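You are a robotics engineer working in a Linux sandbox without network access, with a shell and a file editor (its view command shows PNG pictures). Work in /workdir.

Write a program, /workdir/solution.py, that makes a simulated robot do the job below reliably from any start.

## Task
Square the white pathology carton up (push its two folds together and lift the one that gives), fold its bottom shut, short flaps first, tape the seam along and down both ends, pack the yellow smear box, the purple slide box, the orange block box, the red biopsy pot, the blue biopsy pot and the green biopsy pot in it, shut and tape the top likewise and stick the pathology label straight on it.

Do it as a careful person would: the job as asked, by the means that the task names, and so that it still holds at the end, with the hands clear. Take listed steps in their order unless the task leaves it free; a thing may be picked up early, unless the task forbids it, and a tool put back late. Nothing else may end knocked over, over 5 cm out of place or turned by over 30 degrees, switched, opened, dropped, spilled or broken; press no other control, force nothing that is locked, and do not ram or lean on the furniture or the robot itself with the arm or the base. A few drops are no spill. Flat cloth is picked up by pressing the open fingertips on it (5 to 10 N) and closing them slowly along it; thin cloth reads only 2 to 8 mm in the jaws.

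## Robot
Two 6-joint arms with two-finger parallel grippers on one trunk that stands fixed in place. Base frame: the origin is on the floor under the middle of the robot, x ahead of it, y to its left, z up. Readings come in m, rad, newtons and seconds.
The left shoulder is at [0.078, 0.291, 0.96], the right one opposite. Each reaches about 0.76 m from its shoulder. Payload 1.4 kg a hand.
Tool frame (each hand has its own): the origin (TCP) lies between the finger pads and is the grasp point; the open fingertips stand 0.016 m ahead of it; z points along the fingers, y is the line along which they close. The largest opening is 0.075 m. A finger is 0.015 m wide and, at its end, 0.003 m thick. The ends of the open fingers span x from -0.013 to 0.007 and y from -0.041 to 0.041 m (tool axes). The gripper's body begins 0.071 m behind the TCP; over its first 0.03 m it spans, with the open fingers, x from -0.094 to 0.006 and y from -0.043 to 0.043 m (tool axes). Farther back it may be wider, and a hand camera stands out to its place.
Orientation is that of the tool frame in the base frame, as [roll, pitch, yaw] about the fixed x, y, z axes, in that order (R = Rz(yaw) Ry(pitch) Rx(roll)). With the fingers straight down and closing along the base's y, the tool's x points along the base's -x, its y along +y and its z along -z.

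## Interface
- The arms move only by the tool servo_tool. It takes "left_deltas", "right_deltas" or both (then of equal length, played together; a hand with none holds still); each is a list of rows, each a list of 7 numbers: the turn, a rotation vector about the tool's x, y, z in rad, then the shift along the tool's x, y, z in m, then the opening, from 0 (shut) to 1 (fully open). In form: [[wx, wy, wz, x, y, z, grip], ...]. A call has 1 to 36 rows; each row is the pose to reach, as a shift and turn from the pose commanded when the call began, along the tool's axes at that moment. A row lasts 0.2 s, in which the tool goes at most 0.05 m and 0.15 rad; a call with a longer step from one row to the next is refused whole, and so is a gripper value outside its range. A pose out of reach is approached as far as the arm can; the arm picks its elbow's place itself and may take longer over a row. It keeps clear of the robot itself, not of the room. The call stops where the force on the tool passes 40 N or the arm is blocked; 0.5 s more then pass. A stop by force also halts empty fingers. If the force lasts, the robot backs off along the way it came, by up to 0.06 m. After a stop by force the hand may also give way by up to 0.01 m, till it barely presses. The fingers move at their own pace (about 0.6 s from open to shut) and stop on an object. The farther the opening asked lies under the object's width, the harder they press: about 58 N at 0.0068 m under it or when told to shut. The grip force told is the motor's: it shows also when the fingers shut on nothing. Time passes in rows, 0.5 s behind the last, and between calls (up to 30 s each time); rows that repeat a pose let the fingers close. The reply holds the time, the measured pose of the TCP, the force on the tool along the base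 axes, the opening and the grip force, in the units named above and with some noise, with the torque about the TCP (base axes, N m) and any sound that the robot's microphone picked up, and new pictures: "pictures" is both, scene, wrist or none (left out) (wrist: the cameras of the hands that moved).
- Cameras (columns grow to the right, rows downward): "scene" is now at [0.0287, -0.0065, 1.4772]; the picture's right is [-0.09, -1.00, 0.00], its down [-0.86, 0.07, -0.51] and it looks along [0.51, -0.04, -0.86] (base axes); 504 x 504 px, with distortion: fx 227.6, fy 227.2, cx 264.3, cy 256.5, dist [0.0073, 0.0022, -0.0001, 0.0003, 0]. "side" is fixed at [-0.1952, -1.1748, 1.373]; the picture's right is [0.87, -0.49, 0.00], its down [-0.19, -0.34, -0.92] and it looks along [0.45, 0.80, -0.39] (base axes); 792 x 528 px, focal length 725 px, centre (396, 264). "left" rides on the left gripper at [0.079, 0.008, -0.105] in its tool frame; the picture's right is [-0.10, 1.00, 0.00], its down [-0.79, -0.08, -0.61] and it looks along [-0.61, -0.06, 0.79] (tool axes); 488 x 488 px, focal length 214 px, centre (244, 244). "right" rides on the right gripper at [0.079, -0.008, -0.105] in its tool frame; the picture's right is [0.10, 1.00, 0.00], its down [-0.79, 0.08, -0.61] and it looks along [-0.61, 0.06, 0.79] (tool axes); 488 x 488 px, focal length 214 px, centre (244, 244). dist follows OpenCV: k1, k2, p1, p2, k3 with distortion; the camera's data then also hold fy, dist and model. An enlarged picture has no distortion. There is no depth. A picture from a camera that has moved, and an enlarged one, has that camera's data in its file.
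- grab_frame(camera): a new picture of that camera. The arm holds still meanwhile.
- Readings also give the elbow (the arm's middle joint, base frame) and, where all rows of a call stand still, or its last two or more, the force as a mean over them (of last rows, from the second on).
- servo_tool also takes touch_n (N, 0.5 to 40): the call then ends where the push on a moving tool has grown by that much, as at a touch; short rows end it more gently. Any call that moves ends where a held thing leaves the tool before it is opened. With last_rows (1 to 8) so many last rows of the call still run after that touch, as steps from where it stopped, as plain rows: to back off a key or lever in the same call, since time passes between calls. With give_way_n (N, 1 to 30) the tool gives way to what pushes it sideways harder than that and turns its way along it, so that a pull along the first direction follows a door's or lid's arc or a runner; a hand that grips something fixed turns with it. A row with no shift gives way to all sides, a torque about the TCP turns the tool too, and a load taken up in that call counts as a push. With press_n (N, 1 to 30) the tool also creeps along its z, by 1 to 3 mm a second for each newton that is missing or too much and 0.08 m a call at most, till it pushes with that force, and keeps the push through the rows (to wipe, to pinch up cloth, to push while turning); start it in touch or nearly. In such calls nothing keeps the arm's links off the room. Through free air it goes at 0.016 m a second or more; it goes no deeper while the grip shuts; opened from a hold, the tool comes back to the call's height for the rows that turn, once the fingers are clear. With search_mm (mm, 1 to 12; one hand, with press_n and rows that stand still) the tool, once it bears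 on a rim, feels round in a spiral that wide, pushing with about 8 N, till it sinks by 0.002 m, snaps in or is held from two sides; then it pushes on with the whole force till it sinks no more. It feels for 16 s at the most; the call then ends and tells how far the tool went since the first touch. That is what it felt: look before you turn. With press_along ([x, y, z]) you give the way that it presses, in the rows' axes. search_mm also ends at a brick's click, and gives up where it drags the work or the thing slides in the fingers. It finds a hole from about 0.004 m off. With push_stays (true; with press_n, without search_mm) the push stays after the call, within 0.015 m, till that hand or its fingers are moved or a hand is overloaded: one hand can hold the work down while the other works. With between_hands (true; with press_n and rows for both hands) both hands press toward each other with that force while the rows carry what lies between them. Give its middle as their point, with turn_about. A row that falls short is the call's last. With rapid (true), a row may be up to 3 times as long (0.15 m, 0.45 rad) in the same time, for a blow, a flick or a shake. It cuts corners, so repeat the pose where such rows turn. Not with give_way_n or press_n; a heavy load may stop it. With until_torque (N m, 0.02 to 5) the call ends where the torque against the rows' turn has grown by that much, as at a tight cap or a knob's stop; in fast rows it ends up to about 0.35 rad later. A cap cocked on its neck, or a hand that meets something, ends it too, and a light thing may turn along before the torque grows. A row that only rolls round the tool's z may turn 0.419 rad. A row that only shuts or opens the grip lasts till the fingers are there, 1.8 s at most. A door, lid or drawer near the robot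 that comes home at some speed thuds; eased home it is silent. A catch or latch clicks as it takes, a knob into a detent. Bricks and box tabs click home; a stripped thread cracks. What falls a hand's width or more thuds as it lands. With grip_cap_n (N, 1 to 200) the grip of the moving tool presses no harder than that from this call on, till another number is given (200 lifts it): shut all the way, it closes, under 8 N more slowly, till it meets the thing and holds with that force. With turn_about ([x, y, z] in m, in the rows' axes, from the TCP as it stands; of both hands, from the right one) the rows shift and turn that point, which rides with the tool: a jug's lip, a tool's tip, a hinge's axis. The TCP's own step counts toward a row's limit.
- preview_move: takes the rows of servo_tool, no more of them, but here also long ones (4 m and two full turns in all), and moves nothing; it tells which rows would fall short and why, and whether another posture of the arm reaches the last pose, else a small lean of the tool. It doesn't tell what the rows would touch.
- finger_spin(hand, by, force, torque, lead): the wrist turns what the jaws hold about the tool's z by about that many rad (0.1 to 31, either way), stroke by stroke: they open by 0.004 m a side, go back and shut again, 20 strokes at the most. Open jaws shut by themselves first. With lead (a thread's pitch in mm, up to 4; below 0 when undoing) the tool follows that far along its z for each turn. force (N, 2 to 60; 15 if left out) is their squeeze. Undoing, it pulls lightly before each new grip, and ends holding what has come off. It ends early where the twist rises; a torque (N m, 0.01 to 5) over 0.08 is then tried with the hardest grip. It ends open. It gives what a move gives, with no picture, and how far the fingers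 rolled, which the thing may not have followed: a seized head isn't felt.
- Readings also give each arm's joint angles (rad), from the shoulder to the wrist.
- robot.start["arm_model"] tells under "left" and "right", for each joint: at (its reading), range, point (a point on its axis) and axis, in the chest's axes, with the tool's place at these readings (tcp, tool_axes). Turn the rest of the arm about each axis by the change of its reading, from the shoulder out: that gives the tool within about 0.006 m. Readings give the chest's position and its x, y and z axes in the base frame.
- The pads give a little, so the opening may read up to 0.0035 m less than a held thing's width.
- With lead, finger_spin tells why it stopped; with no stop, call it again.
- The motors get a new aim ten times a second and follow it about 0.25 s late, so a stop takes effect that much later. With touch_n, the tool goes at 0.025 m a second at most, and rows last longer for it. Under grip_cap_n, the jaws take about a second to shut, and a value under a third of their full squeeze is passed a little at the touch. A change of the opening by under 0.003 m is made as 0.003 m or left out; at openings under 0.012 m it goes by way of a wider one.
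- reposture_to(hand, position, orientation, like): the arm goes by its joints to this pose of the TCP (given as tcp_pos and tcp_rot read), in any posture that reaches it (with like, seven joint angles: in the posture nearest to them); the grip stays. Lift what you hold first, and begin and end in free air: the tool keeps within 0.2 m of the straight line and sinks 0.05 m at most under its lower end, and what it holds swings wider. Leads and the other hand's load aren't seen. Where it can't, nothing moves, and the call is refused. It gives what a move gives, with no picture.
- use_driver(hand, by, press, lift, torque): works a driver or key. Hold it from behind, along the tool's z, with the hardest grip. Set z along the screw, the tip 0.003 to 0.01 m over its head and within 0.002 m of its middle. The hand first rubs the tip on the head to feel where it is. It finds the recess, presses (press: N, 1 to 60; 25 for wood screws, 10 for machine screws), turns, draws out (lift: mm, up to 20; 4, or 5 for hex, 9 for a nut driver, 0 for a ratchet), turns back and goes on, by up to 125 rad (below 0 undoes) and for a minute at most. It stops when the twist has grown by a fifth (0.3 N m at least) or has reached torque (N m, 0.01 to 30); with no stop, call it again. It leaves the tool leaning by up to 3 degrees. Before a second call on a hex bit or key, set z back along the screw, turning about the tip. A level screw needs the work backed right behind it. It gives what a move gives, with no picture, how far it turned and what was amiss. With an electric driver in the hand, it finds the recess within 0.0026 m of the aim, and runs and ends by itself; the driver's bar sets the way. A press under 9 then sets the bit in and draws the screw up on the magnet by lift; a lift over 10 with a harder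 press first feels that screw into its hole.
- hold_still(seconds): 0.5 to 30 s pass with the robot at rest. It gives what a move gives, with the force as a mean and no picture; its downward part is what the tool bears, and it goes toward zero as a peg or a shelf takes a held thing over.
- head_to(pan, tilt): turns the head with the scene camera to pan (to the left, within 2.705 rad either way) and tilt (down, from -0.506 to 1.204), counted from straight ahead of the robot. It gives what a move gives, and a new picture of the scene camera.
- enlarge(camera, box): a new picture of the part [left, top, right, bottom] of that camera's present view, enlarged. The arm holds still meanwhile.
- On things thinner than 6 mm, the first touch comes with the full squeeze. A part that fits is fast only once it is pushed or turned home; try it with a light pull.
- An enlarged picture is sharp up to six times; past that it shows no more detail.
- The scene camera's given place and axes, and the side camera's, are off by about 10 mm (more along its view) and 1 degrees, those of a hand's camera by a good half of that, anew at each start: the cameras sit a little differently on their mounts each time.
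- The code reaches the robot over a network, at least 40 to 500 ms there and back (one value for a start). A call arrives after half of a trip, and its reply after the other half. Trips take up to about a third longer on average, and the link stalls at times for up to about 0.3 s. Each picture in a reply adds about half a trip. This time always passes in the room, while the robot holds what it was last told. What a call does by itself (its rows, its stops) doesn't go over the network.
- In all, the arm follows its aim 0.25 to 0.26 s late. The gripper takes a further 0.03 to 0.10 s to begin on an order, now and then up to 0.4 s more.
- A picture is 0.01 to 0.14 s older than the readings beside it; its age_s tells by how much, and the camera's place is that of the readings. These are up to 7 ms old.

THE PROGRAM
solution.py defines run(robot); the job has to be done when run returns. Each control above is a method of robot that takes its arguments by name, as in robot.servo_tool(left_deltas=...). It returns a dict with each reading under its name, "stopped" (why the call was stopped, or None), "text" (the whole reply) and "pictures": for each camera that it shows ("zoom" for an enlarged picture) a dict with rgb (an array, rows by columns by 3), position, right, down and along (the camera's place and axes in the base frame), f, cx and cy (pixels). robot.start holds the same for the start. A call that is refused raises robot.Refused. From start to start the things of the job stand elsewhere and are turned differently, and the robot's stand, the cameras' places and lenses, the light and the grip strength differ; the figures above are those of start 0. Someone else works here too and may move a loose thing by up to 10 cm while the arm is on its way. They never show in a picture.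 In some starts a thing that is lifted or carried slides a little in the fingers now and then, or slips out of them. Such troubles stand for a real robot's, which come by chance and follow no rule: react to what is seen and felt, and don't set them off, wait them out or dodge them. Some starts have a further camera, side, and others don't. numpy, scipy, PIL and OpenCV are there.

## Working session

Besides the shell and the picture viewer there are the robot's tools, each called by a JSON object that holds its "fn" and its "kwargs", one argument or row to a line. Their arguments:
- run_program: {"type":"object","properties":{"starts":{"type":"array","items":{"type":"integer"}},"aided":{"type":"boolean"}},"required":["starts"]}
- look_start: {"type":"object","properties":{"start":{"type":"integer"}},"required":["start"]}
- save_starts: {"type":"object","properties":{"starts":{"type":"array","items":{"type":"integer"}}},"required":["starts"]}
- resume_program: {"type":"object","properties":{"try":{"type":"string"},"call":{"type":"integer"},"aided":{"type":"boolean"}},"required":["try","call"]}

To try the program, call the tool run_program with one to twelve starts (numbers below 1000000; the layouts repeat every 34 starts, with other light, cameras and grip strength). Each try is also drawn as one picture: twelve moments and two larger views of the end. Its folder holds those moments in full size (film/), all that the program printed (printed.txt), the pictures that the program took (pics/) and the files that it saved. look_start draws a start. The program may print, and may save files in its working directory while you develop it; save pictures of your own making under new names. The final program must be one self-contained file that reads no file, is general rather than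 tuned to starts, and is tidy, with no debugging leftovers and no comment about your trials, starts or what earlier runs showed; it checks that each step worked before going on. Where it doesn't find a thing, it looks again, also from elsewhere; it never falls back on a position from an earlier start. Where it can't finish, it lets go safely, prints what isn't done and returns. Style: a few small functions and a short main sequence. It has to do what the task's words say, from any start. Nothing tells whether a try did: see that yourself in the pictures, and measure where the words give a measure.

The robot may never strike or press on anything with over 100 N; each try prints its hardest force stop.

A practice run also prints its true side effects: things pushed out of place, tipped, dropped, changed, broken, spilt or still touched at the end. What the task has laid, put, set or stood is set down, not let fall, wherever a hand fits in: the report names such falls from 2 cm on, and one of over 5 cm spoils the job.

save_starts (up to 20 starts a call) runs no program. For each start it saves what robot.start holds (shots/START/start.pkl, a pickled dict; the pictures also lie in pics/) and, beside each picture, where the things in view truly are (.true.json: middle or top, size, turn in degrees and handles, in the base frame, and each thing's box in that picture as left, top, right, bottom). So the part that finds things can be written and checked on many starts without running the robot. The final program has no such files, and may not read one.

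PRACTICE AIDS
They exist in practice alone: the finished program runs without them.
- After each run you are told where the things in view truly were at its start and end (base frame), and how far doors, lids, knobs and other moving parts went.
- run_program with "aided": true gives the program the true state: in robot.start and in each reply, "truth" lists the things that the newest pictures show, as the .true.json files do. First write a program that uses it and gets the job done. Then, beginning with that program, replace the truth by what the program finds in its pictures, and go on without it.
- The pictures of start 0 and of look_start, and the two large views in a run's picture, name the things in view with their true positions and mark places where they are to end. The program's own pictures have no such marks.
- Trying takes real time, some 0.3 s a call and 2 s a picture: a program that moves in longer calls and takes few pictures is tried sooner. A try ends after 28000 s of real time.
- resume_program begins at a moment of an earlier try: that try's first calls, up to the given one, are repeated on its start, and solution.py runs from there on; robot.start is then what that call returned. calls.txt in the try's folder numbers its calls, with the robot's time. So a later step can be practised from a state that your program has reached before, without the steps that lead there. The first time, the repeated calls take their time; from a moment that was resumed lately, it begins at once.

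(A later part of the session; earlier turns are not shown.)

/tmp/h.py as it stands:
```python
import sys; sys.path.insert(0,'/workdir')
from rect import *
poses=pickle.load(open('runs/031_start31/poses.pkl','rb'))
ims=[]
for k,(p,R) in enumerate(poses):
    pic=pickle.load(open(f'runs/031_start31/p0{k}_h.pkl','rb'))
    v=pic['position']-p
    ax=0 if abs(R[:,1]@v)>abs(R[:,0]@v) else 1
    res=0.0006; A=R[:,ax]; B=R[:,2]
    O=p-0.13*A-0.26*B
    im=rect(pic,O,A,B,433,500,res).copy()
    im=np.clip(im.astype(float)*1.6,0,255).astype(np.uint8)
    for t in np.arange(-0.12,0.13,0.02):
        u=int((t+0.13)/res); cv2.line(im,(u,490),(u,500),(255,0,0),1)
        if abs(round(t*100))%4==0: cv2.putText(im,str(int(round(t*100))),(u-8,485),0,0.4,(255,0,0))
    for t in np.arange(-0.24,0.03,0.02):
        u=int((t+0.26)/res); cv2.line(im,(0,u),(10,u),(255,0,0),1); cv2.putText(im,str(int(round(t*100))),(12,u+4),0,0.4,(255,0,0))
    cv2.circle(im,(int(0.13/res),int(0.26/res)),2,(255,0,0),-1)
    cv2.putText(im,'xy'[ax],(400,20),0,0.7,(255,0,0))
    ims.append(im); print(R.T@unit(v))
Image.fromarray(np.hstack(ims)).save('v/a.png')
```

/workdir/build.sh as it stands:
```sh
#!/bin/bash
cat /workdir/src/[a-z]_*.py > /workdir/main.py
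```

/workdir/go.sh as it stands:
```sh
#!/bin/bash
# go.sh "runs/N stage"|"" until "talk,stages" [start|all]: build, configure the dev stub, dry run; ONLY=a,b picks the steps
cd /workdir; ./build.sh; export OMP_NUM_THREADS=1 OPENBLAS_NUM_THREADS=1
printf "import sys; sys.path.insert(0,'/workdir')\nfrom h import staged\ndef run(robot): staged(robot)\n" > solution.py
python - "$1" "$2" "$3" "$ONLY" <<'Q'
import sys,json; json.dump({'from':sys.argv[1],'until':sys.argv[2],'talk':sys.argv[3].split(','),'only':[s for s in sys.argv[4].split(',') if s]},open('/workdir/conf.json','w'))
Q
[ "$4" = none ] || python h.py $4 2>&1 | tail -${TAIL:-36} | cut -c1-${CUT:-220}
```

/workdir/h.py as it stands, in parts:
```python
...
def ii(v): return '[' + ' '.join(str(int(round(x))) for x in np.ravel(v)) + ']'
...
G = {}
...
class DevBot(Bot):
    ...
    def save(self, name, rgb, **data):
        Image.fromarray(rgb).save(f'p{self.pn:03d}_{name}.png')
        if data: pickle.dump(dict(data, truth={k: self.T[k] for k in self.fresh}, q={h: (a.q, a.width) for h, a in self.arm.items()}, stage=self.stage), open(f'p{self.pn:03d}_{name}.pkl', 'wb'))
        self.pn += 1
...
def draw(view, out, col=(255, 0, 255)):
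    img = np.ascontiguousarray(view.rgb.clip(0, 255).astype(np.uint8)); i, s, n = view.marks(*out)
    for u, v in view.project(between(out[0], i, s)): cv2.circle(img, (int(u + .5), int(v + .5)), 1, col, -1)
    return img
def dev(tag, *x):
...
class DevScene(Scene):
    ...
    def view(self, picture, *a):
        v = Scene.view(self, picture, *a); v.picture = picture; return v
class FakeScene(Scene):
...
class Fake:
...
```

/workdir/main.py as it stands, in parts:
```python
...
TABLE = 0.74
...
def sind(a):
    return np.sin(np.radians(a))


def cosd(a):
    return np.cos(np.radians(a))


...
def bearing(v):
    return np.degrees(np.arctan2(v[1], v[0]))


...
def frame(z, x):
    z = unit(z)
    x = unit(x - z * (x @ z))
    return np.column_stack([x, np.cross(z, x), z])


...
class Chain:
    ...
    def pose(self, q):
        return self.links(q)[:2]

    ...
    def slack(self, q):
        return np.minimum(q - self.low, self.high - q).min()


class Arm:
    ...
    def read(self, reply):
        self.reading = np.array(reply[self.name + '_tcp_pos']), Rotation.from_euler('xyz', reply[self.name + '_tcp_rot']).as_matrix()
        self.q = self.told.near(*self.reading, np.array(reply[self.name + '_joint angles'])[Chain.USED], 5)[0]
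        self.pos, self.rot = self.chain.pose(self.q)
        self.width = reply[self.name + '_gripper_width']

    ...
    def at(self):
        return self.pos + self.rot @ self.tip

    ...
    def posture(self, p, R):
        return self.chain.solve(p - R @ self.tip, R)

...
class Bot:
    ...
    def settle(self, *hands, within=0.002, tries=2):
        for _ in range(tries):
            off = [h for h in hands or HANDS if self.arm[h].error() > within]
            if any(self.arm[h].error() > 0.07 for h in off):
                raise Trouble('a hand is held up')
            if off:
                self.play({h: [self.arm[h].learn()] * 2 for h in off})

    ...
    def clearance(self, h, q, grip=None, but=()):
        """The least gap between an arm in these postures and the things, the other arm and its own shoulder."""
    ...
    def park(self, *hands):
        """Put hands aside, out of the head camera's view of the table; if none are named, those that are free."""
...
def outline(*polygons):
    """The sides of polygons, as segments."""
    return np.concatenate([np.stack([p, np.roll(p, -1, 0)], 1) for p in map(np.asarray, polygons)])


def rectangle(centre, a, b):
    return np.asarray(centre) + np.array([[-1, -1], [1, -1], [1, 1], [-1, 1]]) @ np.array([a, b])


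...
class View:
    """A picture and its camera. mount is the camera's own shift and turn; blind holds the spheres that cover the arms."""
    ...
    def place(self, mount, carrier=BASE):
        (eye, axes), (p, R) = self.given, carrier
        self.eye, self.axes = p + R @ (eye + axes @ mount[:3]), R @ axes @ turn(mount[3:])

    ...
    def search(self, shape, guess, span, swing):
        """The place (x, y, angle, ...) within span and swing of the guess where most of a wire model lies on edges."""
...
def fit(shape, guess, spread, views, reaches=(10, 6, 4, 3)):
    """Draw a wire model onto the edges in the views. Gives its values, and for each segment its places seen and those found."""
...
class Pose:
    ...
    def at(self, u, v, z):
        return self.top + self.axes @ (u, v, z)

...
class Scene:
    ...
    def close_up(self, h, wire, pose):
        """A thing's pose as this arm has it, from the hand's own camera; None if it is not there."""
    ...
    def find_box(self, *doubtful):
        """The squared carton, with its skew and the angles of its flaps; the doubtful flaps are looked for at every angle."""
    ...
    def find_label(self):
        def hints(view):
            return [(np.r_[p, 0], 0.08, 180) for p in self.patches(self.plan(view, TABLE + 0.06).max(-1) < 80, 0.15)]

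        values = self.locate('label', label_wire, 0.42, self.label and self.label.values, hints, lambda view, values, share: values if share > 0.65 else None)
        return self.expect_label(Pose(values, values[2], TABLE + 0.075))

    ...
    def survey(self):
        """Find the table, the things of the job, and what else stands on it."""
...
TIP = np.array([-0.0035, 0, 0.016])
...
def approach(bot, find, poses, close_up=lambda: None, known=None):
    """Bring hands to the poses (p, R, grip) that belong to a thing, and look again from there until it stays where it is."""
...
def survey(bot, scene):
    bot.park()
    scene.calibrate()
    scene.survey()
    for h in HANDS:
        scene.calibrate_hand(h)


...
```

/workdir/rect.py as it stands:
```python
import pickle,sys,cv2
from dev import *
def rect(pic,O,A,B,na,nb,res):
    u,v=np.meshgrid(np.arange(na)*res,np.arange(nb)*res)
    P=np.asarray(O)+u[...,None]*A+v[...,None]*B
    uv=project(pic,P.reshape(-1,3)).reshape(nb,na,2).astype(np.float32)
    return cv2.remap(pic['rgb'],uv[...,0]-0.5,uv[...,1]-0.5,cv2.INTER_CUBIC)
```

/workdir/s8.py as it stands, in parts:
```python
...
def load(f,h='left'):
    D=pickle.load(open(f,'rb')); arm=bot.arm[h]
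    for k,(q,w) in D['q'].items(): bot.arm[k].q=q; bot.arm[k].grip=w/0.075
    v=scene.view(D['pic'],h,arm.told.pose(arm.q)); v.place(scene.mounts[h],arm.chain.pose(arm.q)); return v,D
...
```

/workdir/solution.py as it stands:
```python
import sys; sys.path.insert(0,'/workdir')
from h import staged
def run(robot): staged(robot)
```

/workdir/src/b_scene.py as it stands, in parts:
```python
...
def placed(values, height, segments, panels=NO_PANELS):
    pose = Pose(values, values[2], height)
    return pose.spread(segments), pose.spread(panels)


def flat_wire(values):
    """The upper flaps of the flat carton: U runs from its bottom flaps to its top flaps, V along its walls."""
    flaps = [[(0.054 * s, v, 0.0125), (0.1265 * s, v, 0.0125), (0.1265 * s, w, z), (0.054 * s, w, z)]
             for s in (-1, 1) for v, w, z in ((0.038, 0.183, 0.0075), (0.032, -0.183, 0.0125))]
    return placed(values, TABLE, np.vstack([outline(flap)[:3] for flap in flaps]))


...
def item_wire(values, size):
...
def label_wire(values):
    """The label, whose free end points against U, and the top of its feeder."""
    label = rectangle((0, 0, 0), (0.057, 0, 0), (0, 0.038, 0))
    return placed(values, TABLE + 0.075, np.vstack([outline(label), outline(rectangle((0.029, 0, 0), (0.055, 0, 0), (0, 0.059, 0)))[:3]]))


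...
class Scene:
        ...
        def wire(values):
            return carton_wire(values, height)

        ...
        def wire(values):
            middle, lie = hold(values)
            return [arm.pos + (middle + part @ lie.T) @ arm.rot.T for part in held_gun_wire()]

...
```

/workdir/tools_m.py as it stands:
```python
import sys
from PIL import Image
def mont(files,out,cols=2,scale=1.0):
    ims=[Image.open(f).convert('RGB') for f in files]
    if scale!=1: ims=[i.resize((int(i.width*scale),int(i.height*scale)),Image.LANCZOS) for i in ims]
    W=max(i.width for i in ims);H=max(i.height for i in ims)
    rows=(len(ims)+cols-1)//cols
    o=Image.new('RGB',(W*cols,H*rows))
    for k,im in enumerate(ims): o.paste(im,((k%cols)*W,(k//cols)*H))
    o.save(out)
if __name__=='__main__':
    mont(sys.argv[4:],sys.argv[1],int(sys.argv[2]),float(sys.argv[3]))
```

```bash
cd /workdir; cat > src/y_dev.py <<'E'


def explore(bot, scene):
    bot.park()
    box = scene.find_box()
    dev('peek', 'end', box.at(0, 0.11, -0.04), 0.25, 'scene')
    dev('peek', 'card', [0.75, -0.08, 0.88], 0.42, 'scene')
    label = scene.find_label()
    dev('peek', 'label', label.top, 0.22, 'scene')
    dev('peek', 'label', label.top, 0.22, 'side')
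    dev('say', label.values, box.values)
E
ONLY=explore ./go.sh "runs/097_start31 gunback" explore "explore" 31
```

```text
== explore 0.0s
```

{"fn": "resume_program", "kwargs": {
  "try": "runs/097_start31",
  "call": 852,
  "aided": true
}}

```text
start 31: the program ran to its end; ended at 1563 s after 12 calls; force stops 0; side effects: none; picture: runs/098_start31/film.png
truly, at the start (base frame, m): white pathology carton middle [0.418, -0.034, 0.742], turned -77.0 degrees; yellow smear box middle [0.347, 0.215, 0.755], turned 24.0 degrees; white pathology carton inside top [0.375, -0.044, 0.818], turned -77.0 degrees; purple slide box middle [0.283, 0.373, 0.759], turned 25.0 degrees; orange block box middle [0.315, 0.294, 0.761], turned 18.0 degrees; red biopsy pot middle [0.371, 0.408, 0.765], turned 22.0 degrees; blue biopsy pot middle [0.403, 0.33, 0.765], turned 22.0 degrees; green biopsy pot middle [0.435, 0.251, 0.765], turned 22.0 degrees; pathology label middle [0.34, -0.571, 0.815], turned -72.0 degrees; specimen tray middle [0.352, 0.309, 0.746], turned 22.0 degrees; white pathology carton left bottom flap middle [0.328, -0.019, 0.748], turned to 0.0 degrees (shut 90.0, open 0.0); white pathology carton front bottom flap middle [0.332, -0.054, 0.742], turned to 0.0 degrees (shut 90.0, open 0.0); white pathology carton left wall middle [0.41, 0.0, 0.748], turned to 2.0 degrees (shut 90.0, open 0.0); white pathology carton back bottom flap middle [0.366, -0.2, 0.751], turned to 0.0 degrees (shut 90.0, open 0.0); white pathology carton back wall middle [0.453, -0.18, 0.751], turned to 178.0 degrees (shut 90.0, open 0.0); white pathology carton left top flap middle [0.493, 0.02, 0.748], turned to 0.0 degrees (shut 90.0, open 0.0)
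truly, at the end (base frame, m): white pathology carton middle [0.476, -0.092, 0.792], turned 147.0 degrees; white pathology carton inside top [0.517, -0.028, 0.748], turned 147.0 degrees; orange block box middle [0.436, -0.009, 0.764], turned 145.0 degrees; pathology label middle [0.34, -0.571, 0.815], turned -72.0 degrees; label feeder middle [0.365, -0.564, 0.777], turned -72.0 degrees; red tape gun middle [0.382, -0.38, 0.769], turned -9.0 degrees; specimen tray middle [0.352, 0.309, 0.746], turned 22.0 degrees; pink patient top middle [0.607, -0.603, 0.784], its own corners (two of the hem, then the upper outer ends) [[0.616, -0.697, 0.744], [0.588, -0.593, 0.742], [0.736, -0.684, 0.752], [0.548, -0.672, 0.741]], the middle of its top edge [0.64, -0.493, 0.744], 12% lying open; sponge middle [0.64, 0.62, 0.82]; disinfectant spray middle [0.63, 0.767, 0.917], turned 0.0 degrees
truly, parts that move: white pathology carton left bottom flap turns from 90 (shut) to 0 (open) degrees: 0 at the start, 0 to 89.8 on the way, 89.7 at the end; white pathology carton front bottom flap turns from 90 (shut) to 0 (open) degrees: 0 at the start, 0 to 0 on the way, 0 at the end; white pathology carton left wall turns from 90 (shut) to 0 (open) degrees: 2 at the start, 2 to 89 on the way, 88.9 at the end; white pathology carton back bottom flap turns from 90 (shut) to 0 (open) degrees: 0 at the start, 0 to 90.1 on the way, 90 at the end; white pathology carton back wall turns from 90 (shut) to 0 (open) degrees: 178 at the start, 91 to 178 on the way, 91.1 at the end; white pathology carton left top flap turns from 90 (shut) to 0 (open) degrees: 0 at the start, -1.1 to 130 on the way, 90 at the end; disinfectant spray trigger turns from 0 (shut) to 22 (open) degrees: -0 at the start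, -0 to -0 on the way, -0 at the end; white pathology carton right top flap turns from 90 (shut) to 0 (open) degrees: -1.3 at the start, -1.3 to 130 on the way, 90 at the end
   fit 0 carton2 0.67/358 [513 -27 57 2 61 86 86 90] 
   1 end l[-4 -3 1]   2 card l[-5 -3 1]   fit 3 label 0.98/81 [338 -569 19] 
   4 label l[-5 -3 1]   5 label l[-5 -3 1]   [ 0.338 -0.569 18.732] [ 0.513 -0.027 57.014]
== explore 864
```

```bash
cd /workdir; python tools_m.py v/a.png 3 1.2 runs/098_start31/p000*.png runs/098_start31/p001*.png runs/098_start31/p002*.png runs/098_start31/p004*.png runs/098_start31/p005*.png
```

```text
(no output)
```

View /workdir/v/a.png

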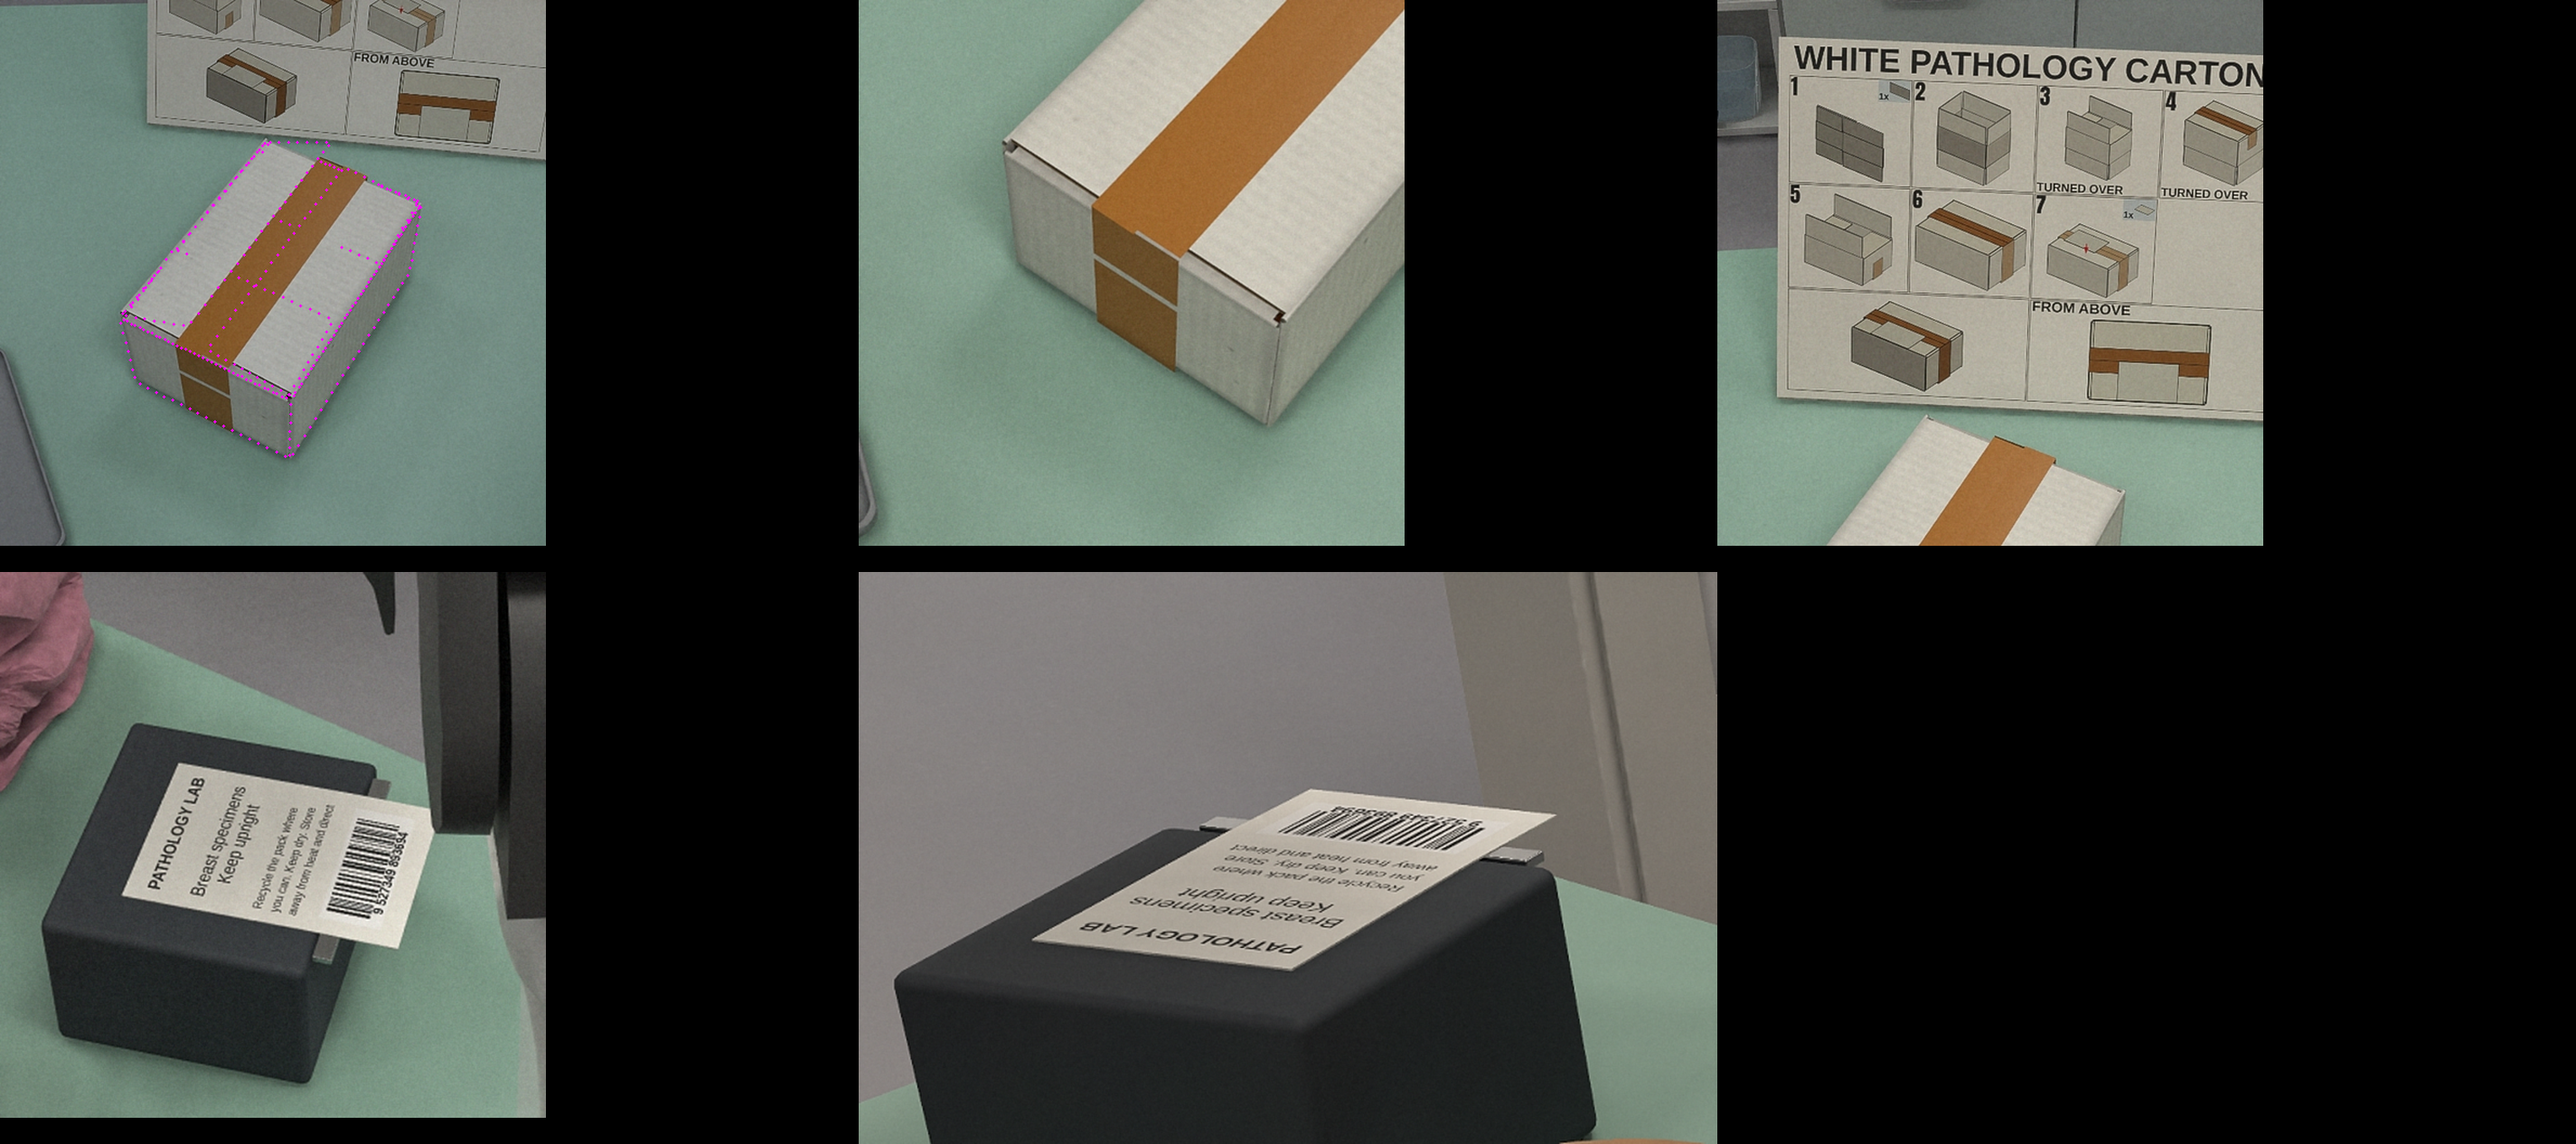

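```bash
cd /workdir
cat > t20.py <<'E'
import h, main as m, pickle, numpy as np, multiprocessing
from main import *
def pinch_R(U, V, b, psi, s):
    d, n = cosd(b)*U - sind(b)*Z, sind(b)*U + cosd(b)*Z
    z = cosd(psi)*d + sind(psi)*V
    return frame(z, s*np.cross(n, z))
BS=(20,30,40,50,60); PS=range(-80,81,20)
def one(n):
    rob = h.Fake(pickle.load(open(f'shots/{n}/start.pkl','rb'))); bot = h.DevBot(rob); rob.bot=bot; sc = h.FakeScene(bot); sc.layout=n; h.G.update(bot=bot,scene=sc); sc.survey(); bot.park()
    arm = bot.arm['right']; arm.tip=TIP; L = sc.label; out=np.zeros((len(BS),len(PS),2))
    for i,b in enumerate(BS):
        for j,psi in enumerate(PS):
            for k,s in enumerate((1,-1)):
                R = pinch_R(L.U,L.V,b,psi,s); p = L.at(-0.042,-0.03*sind(psi),0.004)
                qs=[arm.posture(p+d,R) for d in (0*Z,-0.03*R[:,2],0.06*Z)]
                if all(q is not None for q in qs):
                    out[i,j,k] = min(map(arm.chain.slack,qs))>0.06 and bot.clearance('right',np.array(qs),0.4,('feeder',)).min()>0.012
    e = L.at(-0.045,0,0)-arm.chain.points[0]
    return out, (round(np.hypot(*e[:2]),2), round(L.angle-bearing(e)))
with multiprocessing.Pool(2) as pool: res = pool.map(one, range(34))
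A = np.array([r[0] for r in res]); print([r[1] for r in res])
for k in range(2): print('sign',(1,-1)[k], list(PS)); print(A[...,k].sum(0).astype(int))
print('any psi', A.max((2,3)).sum(0))
pickle.dump(A,open('/tmp/A.pkl','wb'))
bot, sc = pickle.load(open('runs/097_start31/ck_gunback.pkl','rb')); box=sc.box
for hand in ('right',):
  arm = bot.arm[hand]; arm.tip=TIP
  for way in (1,-1):
    for s in (1,-1):
        U=way*box.V; V=np.cross(Z,U); print(hand,'way',way,'sign',s)
        for b in (30,45,60,75):
            qs=[arm.posture(box.at(-0.035,-way*0.045,0.01),pinch_R(U,V,b,psi,s)) for psi in PS]
            print(b,[0 if q is None else round(float(arm.chain.slack(q)),1) for q in qs])
E
OMP_NUM_THREADS=1 python t20.py 2>&1 | sed 's/np.float64//g'
```

```text
[((0.42), 7), ((0.41), 26), ((0.41), 21), ((0.42), 4), ((0.41), 76), ((0.36), 16), ((0.36), 44), ((0.43), 14), ((0.4), 19), ((0.44), 11), ((0.38), 53), ((0.43), 34), ((0.33), 43), ((0.43), 17), ((0.44), 37), ((0.37), 14), ((0.48), 54), ((0.39), 0), ((0.41), 14), ((0.22), -6), ((0.26), 9), ((0.43), 33), ((0.42), 31), ((0.47), 43), ((0.35), 19), ((0.46), -15), ((0.34), 55), ((0.42), 18), ((0.39), 4), ((0.48), 12), ((0.31), 42), ((0.37), 68), ((0.32), 31), ((0.38), -14)]
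sign 1 [-80, -60, -40, -20, 0, 20, 40, 60, 80]
[[ 0  0  5 12 23 28 18  5  0]
 [ 0  2 22 26 32 30 20  6  0]
 [ 0  3 23 29 32 30 20  6  0]
 [ 0  4 26 30 33 30 20  6  0]
 [ 0  4 29 31 34 30 20  6  0]]
sign -1 [-80, -60, -40, -20, 0, 20, 40, 60, 80]
[[ 0  0  0  7  7 10  1  1  0]
 [ 0  0  2 21 16  9  2  1  0]
 [ 0  0 16 23 18  8  2  1  0]
 [ 0  1 18 25 18  8  2  1  0]
 [ 0  2 21 24 20  9  2  1  0]]
any psi [32. 33. 34. 34. 34.]
right way 1 sign 1
30 [0.4, 0.3, 0, 0, 0, 0, 0, 0, 0]
45 [0.5, 0.5, 0.2, 0, 0, 0, 0, 0, 0]
60 [0.6, 0.6, 0.6, 0, 0, 0, 0, 0, 0]
75 [0.5, 0.8, 0.9, 0, 0, 0, 0, 0, 0]
right way 1 sign -1
30 [0, 0, 0, 0, 0, 0, 0, 0, 0]
45 [0, 0, 0, 0, 0, 0, 0, 0, 0]
60 [0, 0, 0, 0, 0, 0, 0, 0, 0]
75 [0, 0, 0, 0, 0, 0, 0, 0, 0]
right way -1 sign 1
30 [0, 0, 0, 0, 0, 0, 0, 0.0, 0]
45 [0, 0, 0, 0, 0, 0, 0, 0, 0]
60 [0, 0, 0, 0, 0, 0, 0, 0, 0]
75 [0, 0, 0, 0, 0, 0, 0, 0, 0]
right way -1 sign -1
30 [0, 0, 0, 0, 0.4, 0.6, 0.8, 0.3, 0]
45 [0, 0, 0, 0, 0.5, 0.8, 0.9, 0.6, 0.0]
60 [0, 0, 0, 0, 0.4, 1.1, 1.0, 0.7, 0.1]
75 [0, 0, 0, 0, 0.2, 0.9, 1.1, 0.8, 0.2]
```

```bash
cd /workdir; cat > src/f_label.py <<'E'


# ---------------------------------------------------------------- the label

def label_grip(along, bend, swing, hand):
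    """Tool frame that pinches the end of a label which runs along a level line, and bends that end up."""
    ahead, up = cosd(bend) * along - sind(bend) * Z, sind(bend) * along + cosd(bend) * Z
    z = cosd(swing) * ahead + sind(swing) * np.cross(Z, along)
    return frame(z, hand * np.cross(up, z))


def take_label(bot, scene):
    arm, swing, hand = bot.arm['right'], -40, 1

    def at_end(label, back=0, share=0):
        R = label_grip(label.U, 45, swing, hand)
        return label.at(-0.04 + 0.025 * share, 0, 0.005 + 0.085 * share) - back * R[:, 2], R, 0.4

    arm.tip = TIP
    label = approach(bot, scene.find_label, lambda label: {'right': at_end(label, 0.045)}, lambda: scene.close_up('right', label_wire, scene.label))
    bot.go('right', *at_end(label), speed=0.04)
    bot.settle('right')
    dev('peek', 'at', arm.at, 0.16, 'side')
    dev('peek', 'at', arm.at, 0.16, 'right')
    bot.go('right', grip=0, rest=6, grip_cap_n=200)
    dev('peek', 'shut', arm.at, 0.16, 'side')
    dev('peek', 'shut', arm.at, 0.16, 'right')
    for share in (0.5, 1, 1.5):
        bot.go('right', at_end(label, 0, share)[0], speed=0.04)
        dev('peek', 'up', arm.at - 0.04 * Z, 0.25, 'side')
    dev('peek', 'up', arm.at, 0.16, 'right')
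    dev('peek', 'up', arm.at, 0.3, 'scene')
    dev('say', arm.width, str(bot.T['pathology label']))
E
ONLY=take_label ./go.sh "runs/097_start31 gunback" take_label "take_label" 31
```

```text
== take_label detour=0.9@take_lab:1531 rgap=0.001@take_lab:1536 rslack=0.418@take_lab:1532 0.2s
```

{"fn": "resume_program", "kwargs": {
  "try": "runs/097_start31",
  "call": 852,
  "aided": true
}}

```text
start 31: the program ran to its end; ended at 1590 s after 29 calls; force stops 0; side effects: none; picture: runs/099_start31/film.png
truly, at the start (base frame, m): white pathology carton middle [0.418, -0.034, 0.742], turned -77.0 degrees; yellow smear box middle [0.347, 0.215, 0.755], turned 24.0 degrees; white pathology carton inside top [0.375, -0.044, 0.818], turned -77.0 degrees; purple slide box middle [0.283, 0.373, 0.759], turned 25.0 degrees; orange block box middle [0.315, 0.294, 0.761], turned 18.0 degrees; red biopsy pot middle [0.371, 0.408, 0.765], turned 22.0 degrees; blue biopsy pot middle [0.403, 0.33, 0.765], turned 22.0 degrees; green biopsy pot middle [0.435, 0.251, 0.765], turned 22.0 degrees; pathology label middle [0.34, -0.571, 0.815], turned -72.0 degrees; specimen tray middle [0.352, 0.309, 0.746], turned 22.0 degrees; white pathology carton left bottom flap middle [0.328, -0.019, 0.748], turned to 0.0 degrees (shut 90.0, open 0.0); white pathology carton front bottom flap middle [0.332, -0.054, 0.742], turned to 0.0 degrees (shut 90.0, open 0.0); white pathology carton left wall middle [0.41, 0.0, 0.748], turned to 2.0 degrees (shut 90.0, open 0.0); white pathology carton back bottom flap middle [0.366, -0.2, 0.751], turned to 0.0 degrees (shut 90.0, open 0.0); white pathology carton back wall middle [0.453, -0.18, 0.751], turned to 178.0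 degrees (shut 90.0, open 0.0); white pathology carton left top flap middle [0.493, 0.02, 0.748], turned to 0.0 degrees (shut 90.0, open 0.0)
truly, at the end (base frame, m): white pathology carton middle [0.476, -0.092, 0.792], turned 147.0 degrees; pathology label middle [0.34, -0.571, 0.815], turned -72.0 degrees; label feeder middle [0.365, -0.564, 0.777], turned -72.0 degrees; red tape gun middle [0.382, -0.38, 0.769], turned -9.0 degrees; pink patient top middle [0.607, -0.603, 0.784], its own corners (two of the hem, then the upper outer ends) [[0.616, -0.697, 0.744], [0.588, -0.593, 0.742], [0.736, -0.684, 0.752], [0.548, -0.672, 0.741]], the middle of its top edge [0.64, -0.493, 0.744], 12% lying open; specimen tray middle [0.352, 0.309, 0.746], turned 22.0 degrees; sponge middle [0.64, 0.62, 0.82]; disinfectant spray middle [0.63, 0.767, 0.917], turned 0.0 degrees
truly, parts that move: white pathology carton left bottom flap turns from 90 (shut) to 0 (open) degrees: 0 at the start, 0 to 0 on the way, 0 at the end; white pathology carton front bottom flap turns from 90 (shut) to 0 (open) degrees: 0 at the start, 0 to 90 on the way, 90 at the end; white pathology carton left wall turns from 90 (shut) to 0 (open) degrees: 2 at the start, 2 to 88.9 on the way, 88.9 at the end; white pathology carton back bottom flap turns from 90 (shut) to 0 (open) degrees: 0 at the start, 0 to 0 on the way, 0 at the end; white pathology carton back wall turns from 90 (shut) to 0 (open) degrees: 178 at the start, 178 to 178 on the way, 178 at the end; white pathology carton left top flap turns from 90 (shut) to 0 (open) degrees: 0 at the start, 0 to 90 on the way, 90 at the end; white pathology carton front top flap turns from 90 (shut) to 0 (open) degrees: 90.3 at the start, 90.3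 to 90.3 on the way, 90.3 at the end; white pathology carton right top flap turns from 90 (shut) to 0 (open) degrees: 90 at the start, 90 to 90 on the way, 90 at the end
   fit 0 label 1.00/1 [342 -573 22] 
   fit 1 label 0.00/1 [412 -510 51] 
   fit 2 label 0.52/21 [612 -613 24] 
   fit 3 label 0.00/0 [339 -547 75] 
   fit 4 label 0.96/81 [338 -569 19] 
   fit 5 close 0.84/95 [325 -549 21 7] 
   fit 6 close 0.75/71 [325 -564 21 1] 
   fit 7 label 0.99/80 [338 -569 19] 
   fit 8 close 0.77/93 [325 -551 20 5] 
   fit 9 close 0.71/73 [326 -566 20 0] 
   fit 10 label 0.99/79 [338 -569 18] 
   fit 11 close 0.85/94 [326 -552 21 5] 
FAIL take_label take_lab:1531 approach:1011 a thing does not stay in its place call 881
```

```bash
cd /workdir; python tools_m.py v/a.png 3 1.1 runs/099_start31/p000*.png runs/099_start31/p005*.png runs/099_start31/p006*.png;  cat src/b_eyes.py
```

```text
# ---------------------------------------------------------------- pictures

BASE = np.zeros(3), np.eye(3)


def outline(*polygons):
    """The sides of polygons, as segments."""
    return np.concatenate([np.stack([p, np.roll(p, -1, 0)], 1) for p in map(np.asarray, polygons)])


def rectangle(centre, a, b):
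    return np.asarray(centre) + np.array([[-1, -1], [1, -1], [1, 1], [-1, 1]]) @ np.array([a, b])


def circle(centre, radius, axes=np.eye(3), count=24):
    angles = np.arange(count) * 360 / count
    return centre + radius * np.column_stack([cosd(angles), sind(angles)]) @ axes.T[:2]


class View:
    """A picture and its camera. mount is the camera's own shift and turn; blind holds the spheres that cover the arms."""

    def __init__(self, picture, mount, blind=beads(), carrier=BASE):
        p, R = carrier
        self.given = R.T @ (picture['position'] - p), R.T @ np.column_stack([picture[k] for k in ('right', 'down', 'along')])
        self.focal = np.array([picture['f'], picture.get('fy', picture['f'])])
        self.centre = np.array([picture['cx'], picture['cy']]) - 0.5
        self.rgb, self.blind = picture['rgb'].astype(np.float32), blind
        self.tone = cv2.GaussianBlur(np.log(self.rgb + 15), (0, 0), 0.8)
        self.place(mount, carrier)

    def place(self, mount, carrier=BASE):
        (eye, axes), (p, R) = self.given, carrier
        self.eye, self.axes = p + R @ (eye + axes @ mount[:3]), R @ axes @ turn(mount[3:])

    def project(self, points):
        local = (points - self.eye) @ self.axes
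        return self.centre + self.focal * local[..., :2] / local[..., 2:]

    def on_level(self, pixels, z):
        rays = np.concatenate([(pixels - self.centre) / self.focal, np.ones(np.shape(pixels)[:-1] + (1,))], -1) @ self.axes.T
        return self.eye + rays * (z - self.eye[2]) / rays[..., 2:]

    def pixel_size(self, point):
        return (point - self.eye) @ self.axes[:, 2] / self.focal[0]

    def sample(self, image, pixels, border=cv2.BORDER_REPLICATE):
        flat = pixels.reshape(len(pixels), -1, 2).astype(np.float32)
        return cv2.remap(image, flat, None, cv2.INTER_LINEAR, borderMode=border).reshape(pixels.shape[:-1] + image.shape[2:])

    def shows(self, points, panels=np.zeros((0, 4, 3))):
        """Which points lie in the picture, and behind neither an arm nor one of these parallelograms."""
        pixels, rays = self.project(points), points - self.eye
        seen = ((pixels > 3) & (pixels < np.array(self.rgb.shape[1::-1]) - 4)).all(-1) & (rays @ self.axes[:, 2] > 0.03)
        far, spheres = np.linalg.norm(rays, axis=1)[:, None], self.blind[:, :3] - self.eye
        along = rays @ spheres.T / far
        seen &= ~(((spheres ** 2).sum(1) - along ** 2 < self.blind[:, 3] ** 2) & (along > 0.04) & (along < far + self.blind[:, 3])).any(1)
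        for corner, a, _, b in panels:
            basis = np.linalg.inv(np.column_stack([a - corner, b - corner, unit(np.cross(a - corner, b - corner))]))
            start, step = basis @ (self.eye - corner), rays @ basis.T
            t = -start[2] / step[:, 2]
            hit = start[:2] + t[:, None] * step[:, :2]
            seen &= ~((t > 0) & (t < 1 - 0.004 / far[:, 0]) & ((hit > -0.01) & (hit < 1.01)).all(1))
        return seen

    def marks(self, segments, panels):
        """Visible places on the segments: their segment, how far along it they lie, and the normal in the picture."""
        ends = self.project(segments)
        runs = ends[:, 1] - ends[:, 0]
        lengths = np.linalg.norm(runs, axis=1) + 1e-9
        counts = np.ceil(lengths.clip(0, 900) / 9).astype(int)
        index = np.repeat(np.arange(len(segments)), counts)
        share = np.concatenate([(np.arange(n) + 0.5) / n for n in counts])[:, None]
        seen = self.shows(between(segments, index, share), panels)
        return index[seen], share[seen], (runs / lengths[:, None])[index[seen]] @ np.array([[0, 1], [-1, 0]])

    def edges(self, pixels, normals, reach):
        """For each place, how many pixels along its normal the best edge lies, and how strong that is."""
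        steps = np.arange(-reach - 2, reach + 3)
        across = pixels[:, None] + steps[:, None] * normals[:, None]
        profile = np.mean([self.sample(self.tone, across + k * normals[:, None, ::-1] * [1, -1]) for k in (-2, 0, 2)], 0)
        slope = np.linalg.norm(profile[:, 2:] - profile[:, :-2], axis=-1)
        before, here, after = slope[:, :-2], slope[:, 1:-1], slope[:, 2:]
        best = ((here >= before) * (here >= after) * np.sqrt(here) * np.exp(-(steps[2:-2] / reach) ** 2)).argmax(1)
        before, here, after = (a[np.arange(len(best)), best] for a in (before, here, after))
        peak = (here >= before) & (here >= after)
        return best - reach + peak * 0.5 * (after - before) / (np.abs(2 * here - before - after) + 1e-6), here * peak

    def support(self, segments, panels, part):
        """How many places on a part of a wire model lie on clear edges, less half of those that do not."""
        index, share, normals = self.marks(segments[part], panels)
        if not len(index):
            return 0
        strength = self.edges(self.project(between(segments[part], index, share)), normals, 2)[1]
        return (np.clip(strength / 0.15, 0, 1.2) - 0.2).sum()

    def search(self, shape, guess, span, swing):
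        """The place (x, y, angle, ...) within span and swing of the guess where most of a wire model lies on edges."""
        step = max(0.004, span / 24)
        blur = step / self.pixel_size(np.r_[guess[:2], 0.8])
        dx, dy = (cv2.Sobel(self.tone, -1, *order) / 4 for order in ((1, 0), (0, 1)))
        maps = [np.clip(np.linalg.norm(dx * cosd(a) + dy * sind(a), axis=-1) / 0.08 - 0.4, 0, 1) *
                (np.linalg.norm(dx * cosd(a) + dy * sind(a), axis=-1) > 1.8 * np.linalg.norm(dx * sind(a) - dy * cosd(a), axis=-1))
                for a in range(0, 180, 15)]
        maps = np.array([cv2.GaussianBlur(cv2.dilate(cv2.medianBlur(m.astype(np.float32), 3), np.ones((1 + int(blur),) * 2)), (0, 0), blur / 2) for m in maps])
        maps[:, [0, -1]] = maps[:, :, [0, -1]] = 0
        line = np.arange(-span, span + step / 2, step)
        shifts = np.stack(np.meshgrid(line, line, [0]), -1).reshape(-1, 1, 3)
        found = []
        for angle in guess[2] + np.arange(-swing, swing + 1, 3):
            values = np.r_[guess[:2], angle, guess[3:]]
            segments, panels = shape(values)
            index, share, normals = self.marks(segments, panels)
            pixels = np.clip(self.project(between(segments, index, share) + shifts).round().astype(int), 0, np.array(maps.shape[:0:-1]) - 1)
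            scores = maps[np.round(bearing(normals.T) / 15).astype(int) % 12, pixels[..., 1], pixels[..., 0]].sum(1) / (len(index) + 20)
            values[:2] += shifts[scores.argmax(), 0, :2]
            found.append((scores.max(), values))
        return max(found, key=lambda pair: pair[0])[1]


def between(segments, index, share):
    return segments[index, 0] * (1 - share) + segments[index, 1] * share


def fit(shape, guess, spread, views, reaches=(10, 6, 4, 3)):
    """Draw a wire model onto the edges in the views. Gives its values, and for each segment its places seen and those found."""
    values, spread = np.array(guess, float), np.array(spread, float)
    for reach in reaches:
        segments, panels = shape(values)
        marks = [(view, *view.marks(segments, panels)) for view in views]
        marks = [mark for mark in marks if len(mark[1])]
        if not marks:
            return values, np.zeros(len(segments)), np.zeros(len(segments))
        wanted, strength = np.hstack([view.edges(view.project(between(segments, i, s)), n, reach) for view, i, s, n in marks])

        def across(x):
            segments = shape(x)[0]
            return np.concatenate([(view.project(between(segments, i, s)) * n).sum(1) for view, i, s, n in marks])

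        slopes = np.column_stack([across(values + 0.01 * d) - across(values - 0.01 * d) for d in np.diag(spread)]) / 0.02
        trust, step = np.clip(strength / 0.06 - 0.5, 0, 1), np.zeros(len(values))
        for scale in np.geomspace(reach, reach / 4, 6):
            weighted = slopes.T * trust / (1 + ((wanted - slopes @ step) / scale) ** 2) ** 2 / 4
            step = np.linalg.solve(weighted @ slopes + np.eye(len(step)), weighted @ wanted + (guess - values) / spread)
        values = values + step * spread
    index = np.concatenate([mark[1] for mark in marks])
    found = (trust > 0.2) & (np.abs(wanted - slopes @ step) < 2)
    return values, np.bincount(index, minlength=len(segments)), np.bincount(index, found, len(segments))
```

View /workdir/v/a.png

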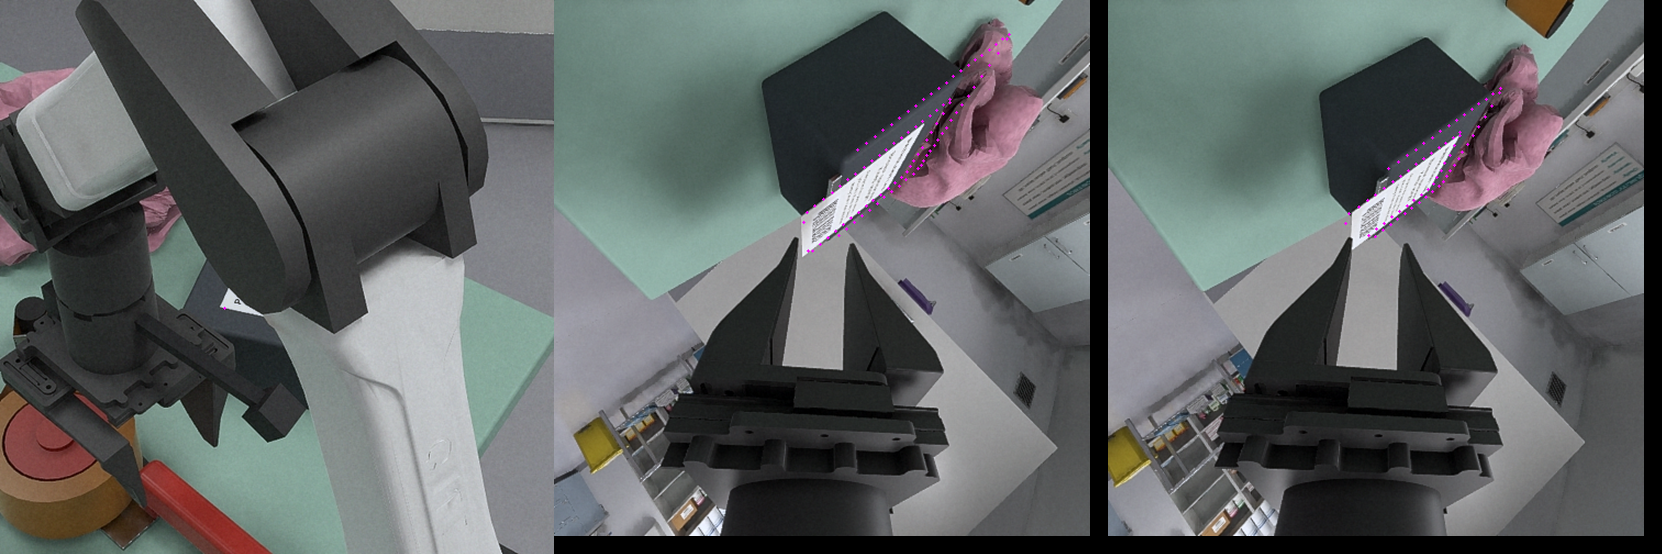

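```bash
cd /workdir; python - <<'E'
import pickle
d=pickle.load(open('runs/099_start31/p004_fit_label.pkl','rb'))
print({k:v for k,v in d['truth'].items() if 'label' in k})
import re
s=open('src/b_scene.py').read()
print(re.search(r'def item_wire.*?\n\n\n',s,re.S).group(0)[-300:])
E
cat s8.py | head -30
```

```text
{'pathology label': {'name': 'pathology label', 'centre': [0.34, -0.571, 0.815], 'size': [0.076, 0.114, 0.0], 'yaw': -72.0, 'tilt': 0, 'foot_top_z': [0.814, 0.816]}, 'label feeder': {'name': 'label feeder', 'centre': [0.365, -0.564, 0.777], 'size': [0.12, 0.118, 0.075], 'yaw': -72.0, 'tilt': 0, 'foot_top_z': [0.74, 0.815]}}
Z) for a in (0, 45, 90, 135)]
        return placed(values * [1, 1, 0], TABLE + 0.004 + size[2], outline(*rings), inside)
    panels = np.array([top] + [[a, b, b - size[2] * Z, a - size[2] * Z] for a, b in outline(top)])
    return placed(values, TABLE + 0.004 + size[2], outline(*panels), panels)



import pickle, sys, glob
from h import *
bot, scene = pickle.load(open('runs/092_start31/ck_stand2.pkl','rb'))
print('mount', scene.mounts['left'], 'offs', np.degrees(bot.arm['left'].told.zero-bot.arm['left'].chain.zero))
def load(f,h='left'):
    D=pickle.load(open(f,'rb')); arm=bot.arm[h]
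    for k,(q,w) in D['q'].items(): bot.arm[k].q=q; bot.arm[k].grip=w/0.075
    v=scene.view(D['pic'],h,arm.told.pose(arm.q)); v.place(scene.mounts[h],arm.chain.pose(arm.q)); return v,D
ims=[]
if __name__=='__main__':
  for n,name in ((2,'yellow smear box'),(11,'purple slide box'),(18,'orange block box'),(19,'orange block box'),(27,'red biopsy pot'),(29,'red biopsy pot'),(38,'blue biopsy pot')):
    v,D=load(glob.glob(f'runs/093_start31/p{n:03d}*.pkl')[0]); size=ITEMS[name][1]
    wire=lambda x:[np.asarray(p)+x[3]*Z for p in item_wire(x,size)]
    x,seen,found=fit(wire,np.r_[D['values'],0],[.01,.01,4,.01],[v],(10,7,4,3)); t=D['truth'].get(name,{})
    print(name,ii(x*[1000,1000,1,1000]),t.get('centre'),t.get('size'),f'{found.sum()/seen.sum():.2f}')
    u,w=v.project(wire(x)[0].mean((0,1))).astype(int); ims.append(cv2.resize(draw(v,wire(x))[max(w-70,0):w+70,u-70:u+70],(280,280)))
  big=[]
  for n in (7,16,24,34):
    v,D=load(glob.glob(f'runs/093_start31/p{n:03d}*.pkl')[0]); t=D['truth']['C']; a=t['yaw']+90; c=np.array(t['centre'])-0.0765*yawed(a)[:,0]
    wire=lambda x:[np.asarray(p)+x[8]*Z for p in carton_wire(x[:8],UPRIGHT)]
    x,seen,found=fit(wire,np.r_[c[:2],a,0,0,0,0,0,0],[.01,.01,3,1,3,3,3,3,.01],[v],(20,14,10,7,4,3))
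    print(n,ii((np.r_[x[:2]-c[:2],x[8]])@yawed(a)*1000),np.round(x[2]-a,1),ii(x[3:8]),f'{found.sum()/seen.sum():.2f}/{seen.sum()}'); big.append(draw(v,wire(x)))
  Image.fromarray(np.vstack([np.hstack(ims)[:,:1952],np.hstack(big)])).save('v/a.png')
```

```bash
cd /workdir; python - <<'E'
s=open('src/b_scene.py').read()
s=s.replace('''    panels = np.array([top] + [[a, b, b - size[2] * Z, a - size[2] * Z] for a, b in outline(top)])
    return placed(values, TABLE + 0.004 + size[2], outline(*panels), panels)''','''    return placed(values, TABLE + 0.004 + size[2], outline(*cuboid(top, size[2])), cuboid(top, size[2]))''')
s=s.replace('''def flat_wire(values):''','''def cuboid(top, height):
    return np.array([top] + [[a, b, b - height * Z, a - height * Z] for a, b in outline(top)])


def flat_wire(values):''')
s=s.replace('''    """The label, whose free end points against U, and the top of its feeder."""
    label = rectangle((0, 0, 0), (0.057, 0, 0), (0, 0.038, 0))
    return placed(values, TABLE + 0.075, np.vstack([outline(label), outline(rectangle((0.029, 0, 0), (0.055, 0, 0), (0, 0.059, 0)))[:3]]))''','''    """The label, whose free end points against U, and its feeder."""
    label, feeder = rectangle((0, 0, 0), (0.057, 0, 0), (0, 0.038, 0)), cuboid(rectangle((0.029, 0, -0.0015), (0.054, 0, 0), (0, 0.0585, 0)), 0.072)
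    sides = outline(*feeder[1:]).reshape(4, 4, 2, 3)[:, 1:3].reshape(-1, 2, 3)
    return placed(values, TABLE + 0.075, np.vstack([outline(label), outline(feeder[0])[:3], sides]), np.vstack([[label], feeder]))''')
open('src/b_scene.py','w').write(s)
E
./build.sh; cat > s10.py <<'E'
import pickle, sys, glob
from h import *
bot, scene = pickle.load(open('runs/097_start31/ck_gunback.pkl','rb'))
def load(f,h='right'):
    D=pickle.load(open(f,'rb')); arm=bot.arm[h]
    for k,(q,w) in D['q'].items(): bot.arm[k].q=q; bot.arm[k].grip=w/0.075
    v=scene.view(D['pic'],h,arm.told.pose(arm.q)); v.place(scene.mounts[h],arm.chain.pose(arm.q)); return v,D
if __name__=='__main__':
  ims=[]
  for n in (5,6,8):
    v,D=load(glob.glob(f'runs/099_start31/p{n:03d}*.pkl')[0]); wire=lambda x:[np.asarray(p)+x[3]*Z for p in label_wire(x)]
    fits=[fit(wire, v.search(wire, np.r_[scene.label.values, up], 0.016, 3), [0.008, 0.008, 3, 0.008], [v], (9, 6, 4, 3)) for up in (-0.008, 0, 0.008)]
    x,seen,found=max(fits,key=lambda r:2*r[2].sum()-r[1].sum()); print(ii(x*[1000,1000,1,1000]),f'{found.sum()/seen.sum():.2f}',seen.sum()); ims.append(draw(v,wire(x))[:300])
  D=pickle.load(open('runs/099_start31/p004_fit_label.pkl','rb')); v=View(D['pic'],D['mount']['scene'],D['blind'])
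  x,seen,found=fit(label_wire,D['values'],[.01,.01,4],[v],(7,4,3)); print(x,found.sum()/seen.sum()); ims.append(draw(v,label_wire(x))[100:400])
  Image.fromarray(np.hstack(ims)).save('v/a.png')
E
python s10.py
```

```text
[333 -570 18 -1] 0.74 129
[334 -572 19 -3] 0.76 111
[335 -570 18 -2] 0.74 129
[ 0.339 -0.57  18.193] 0.9914529914529915
```

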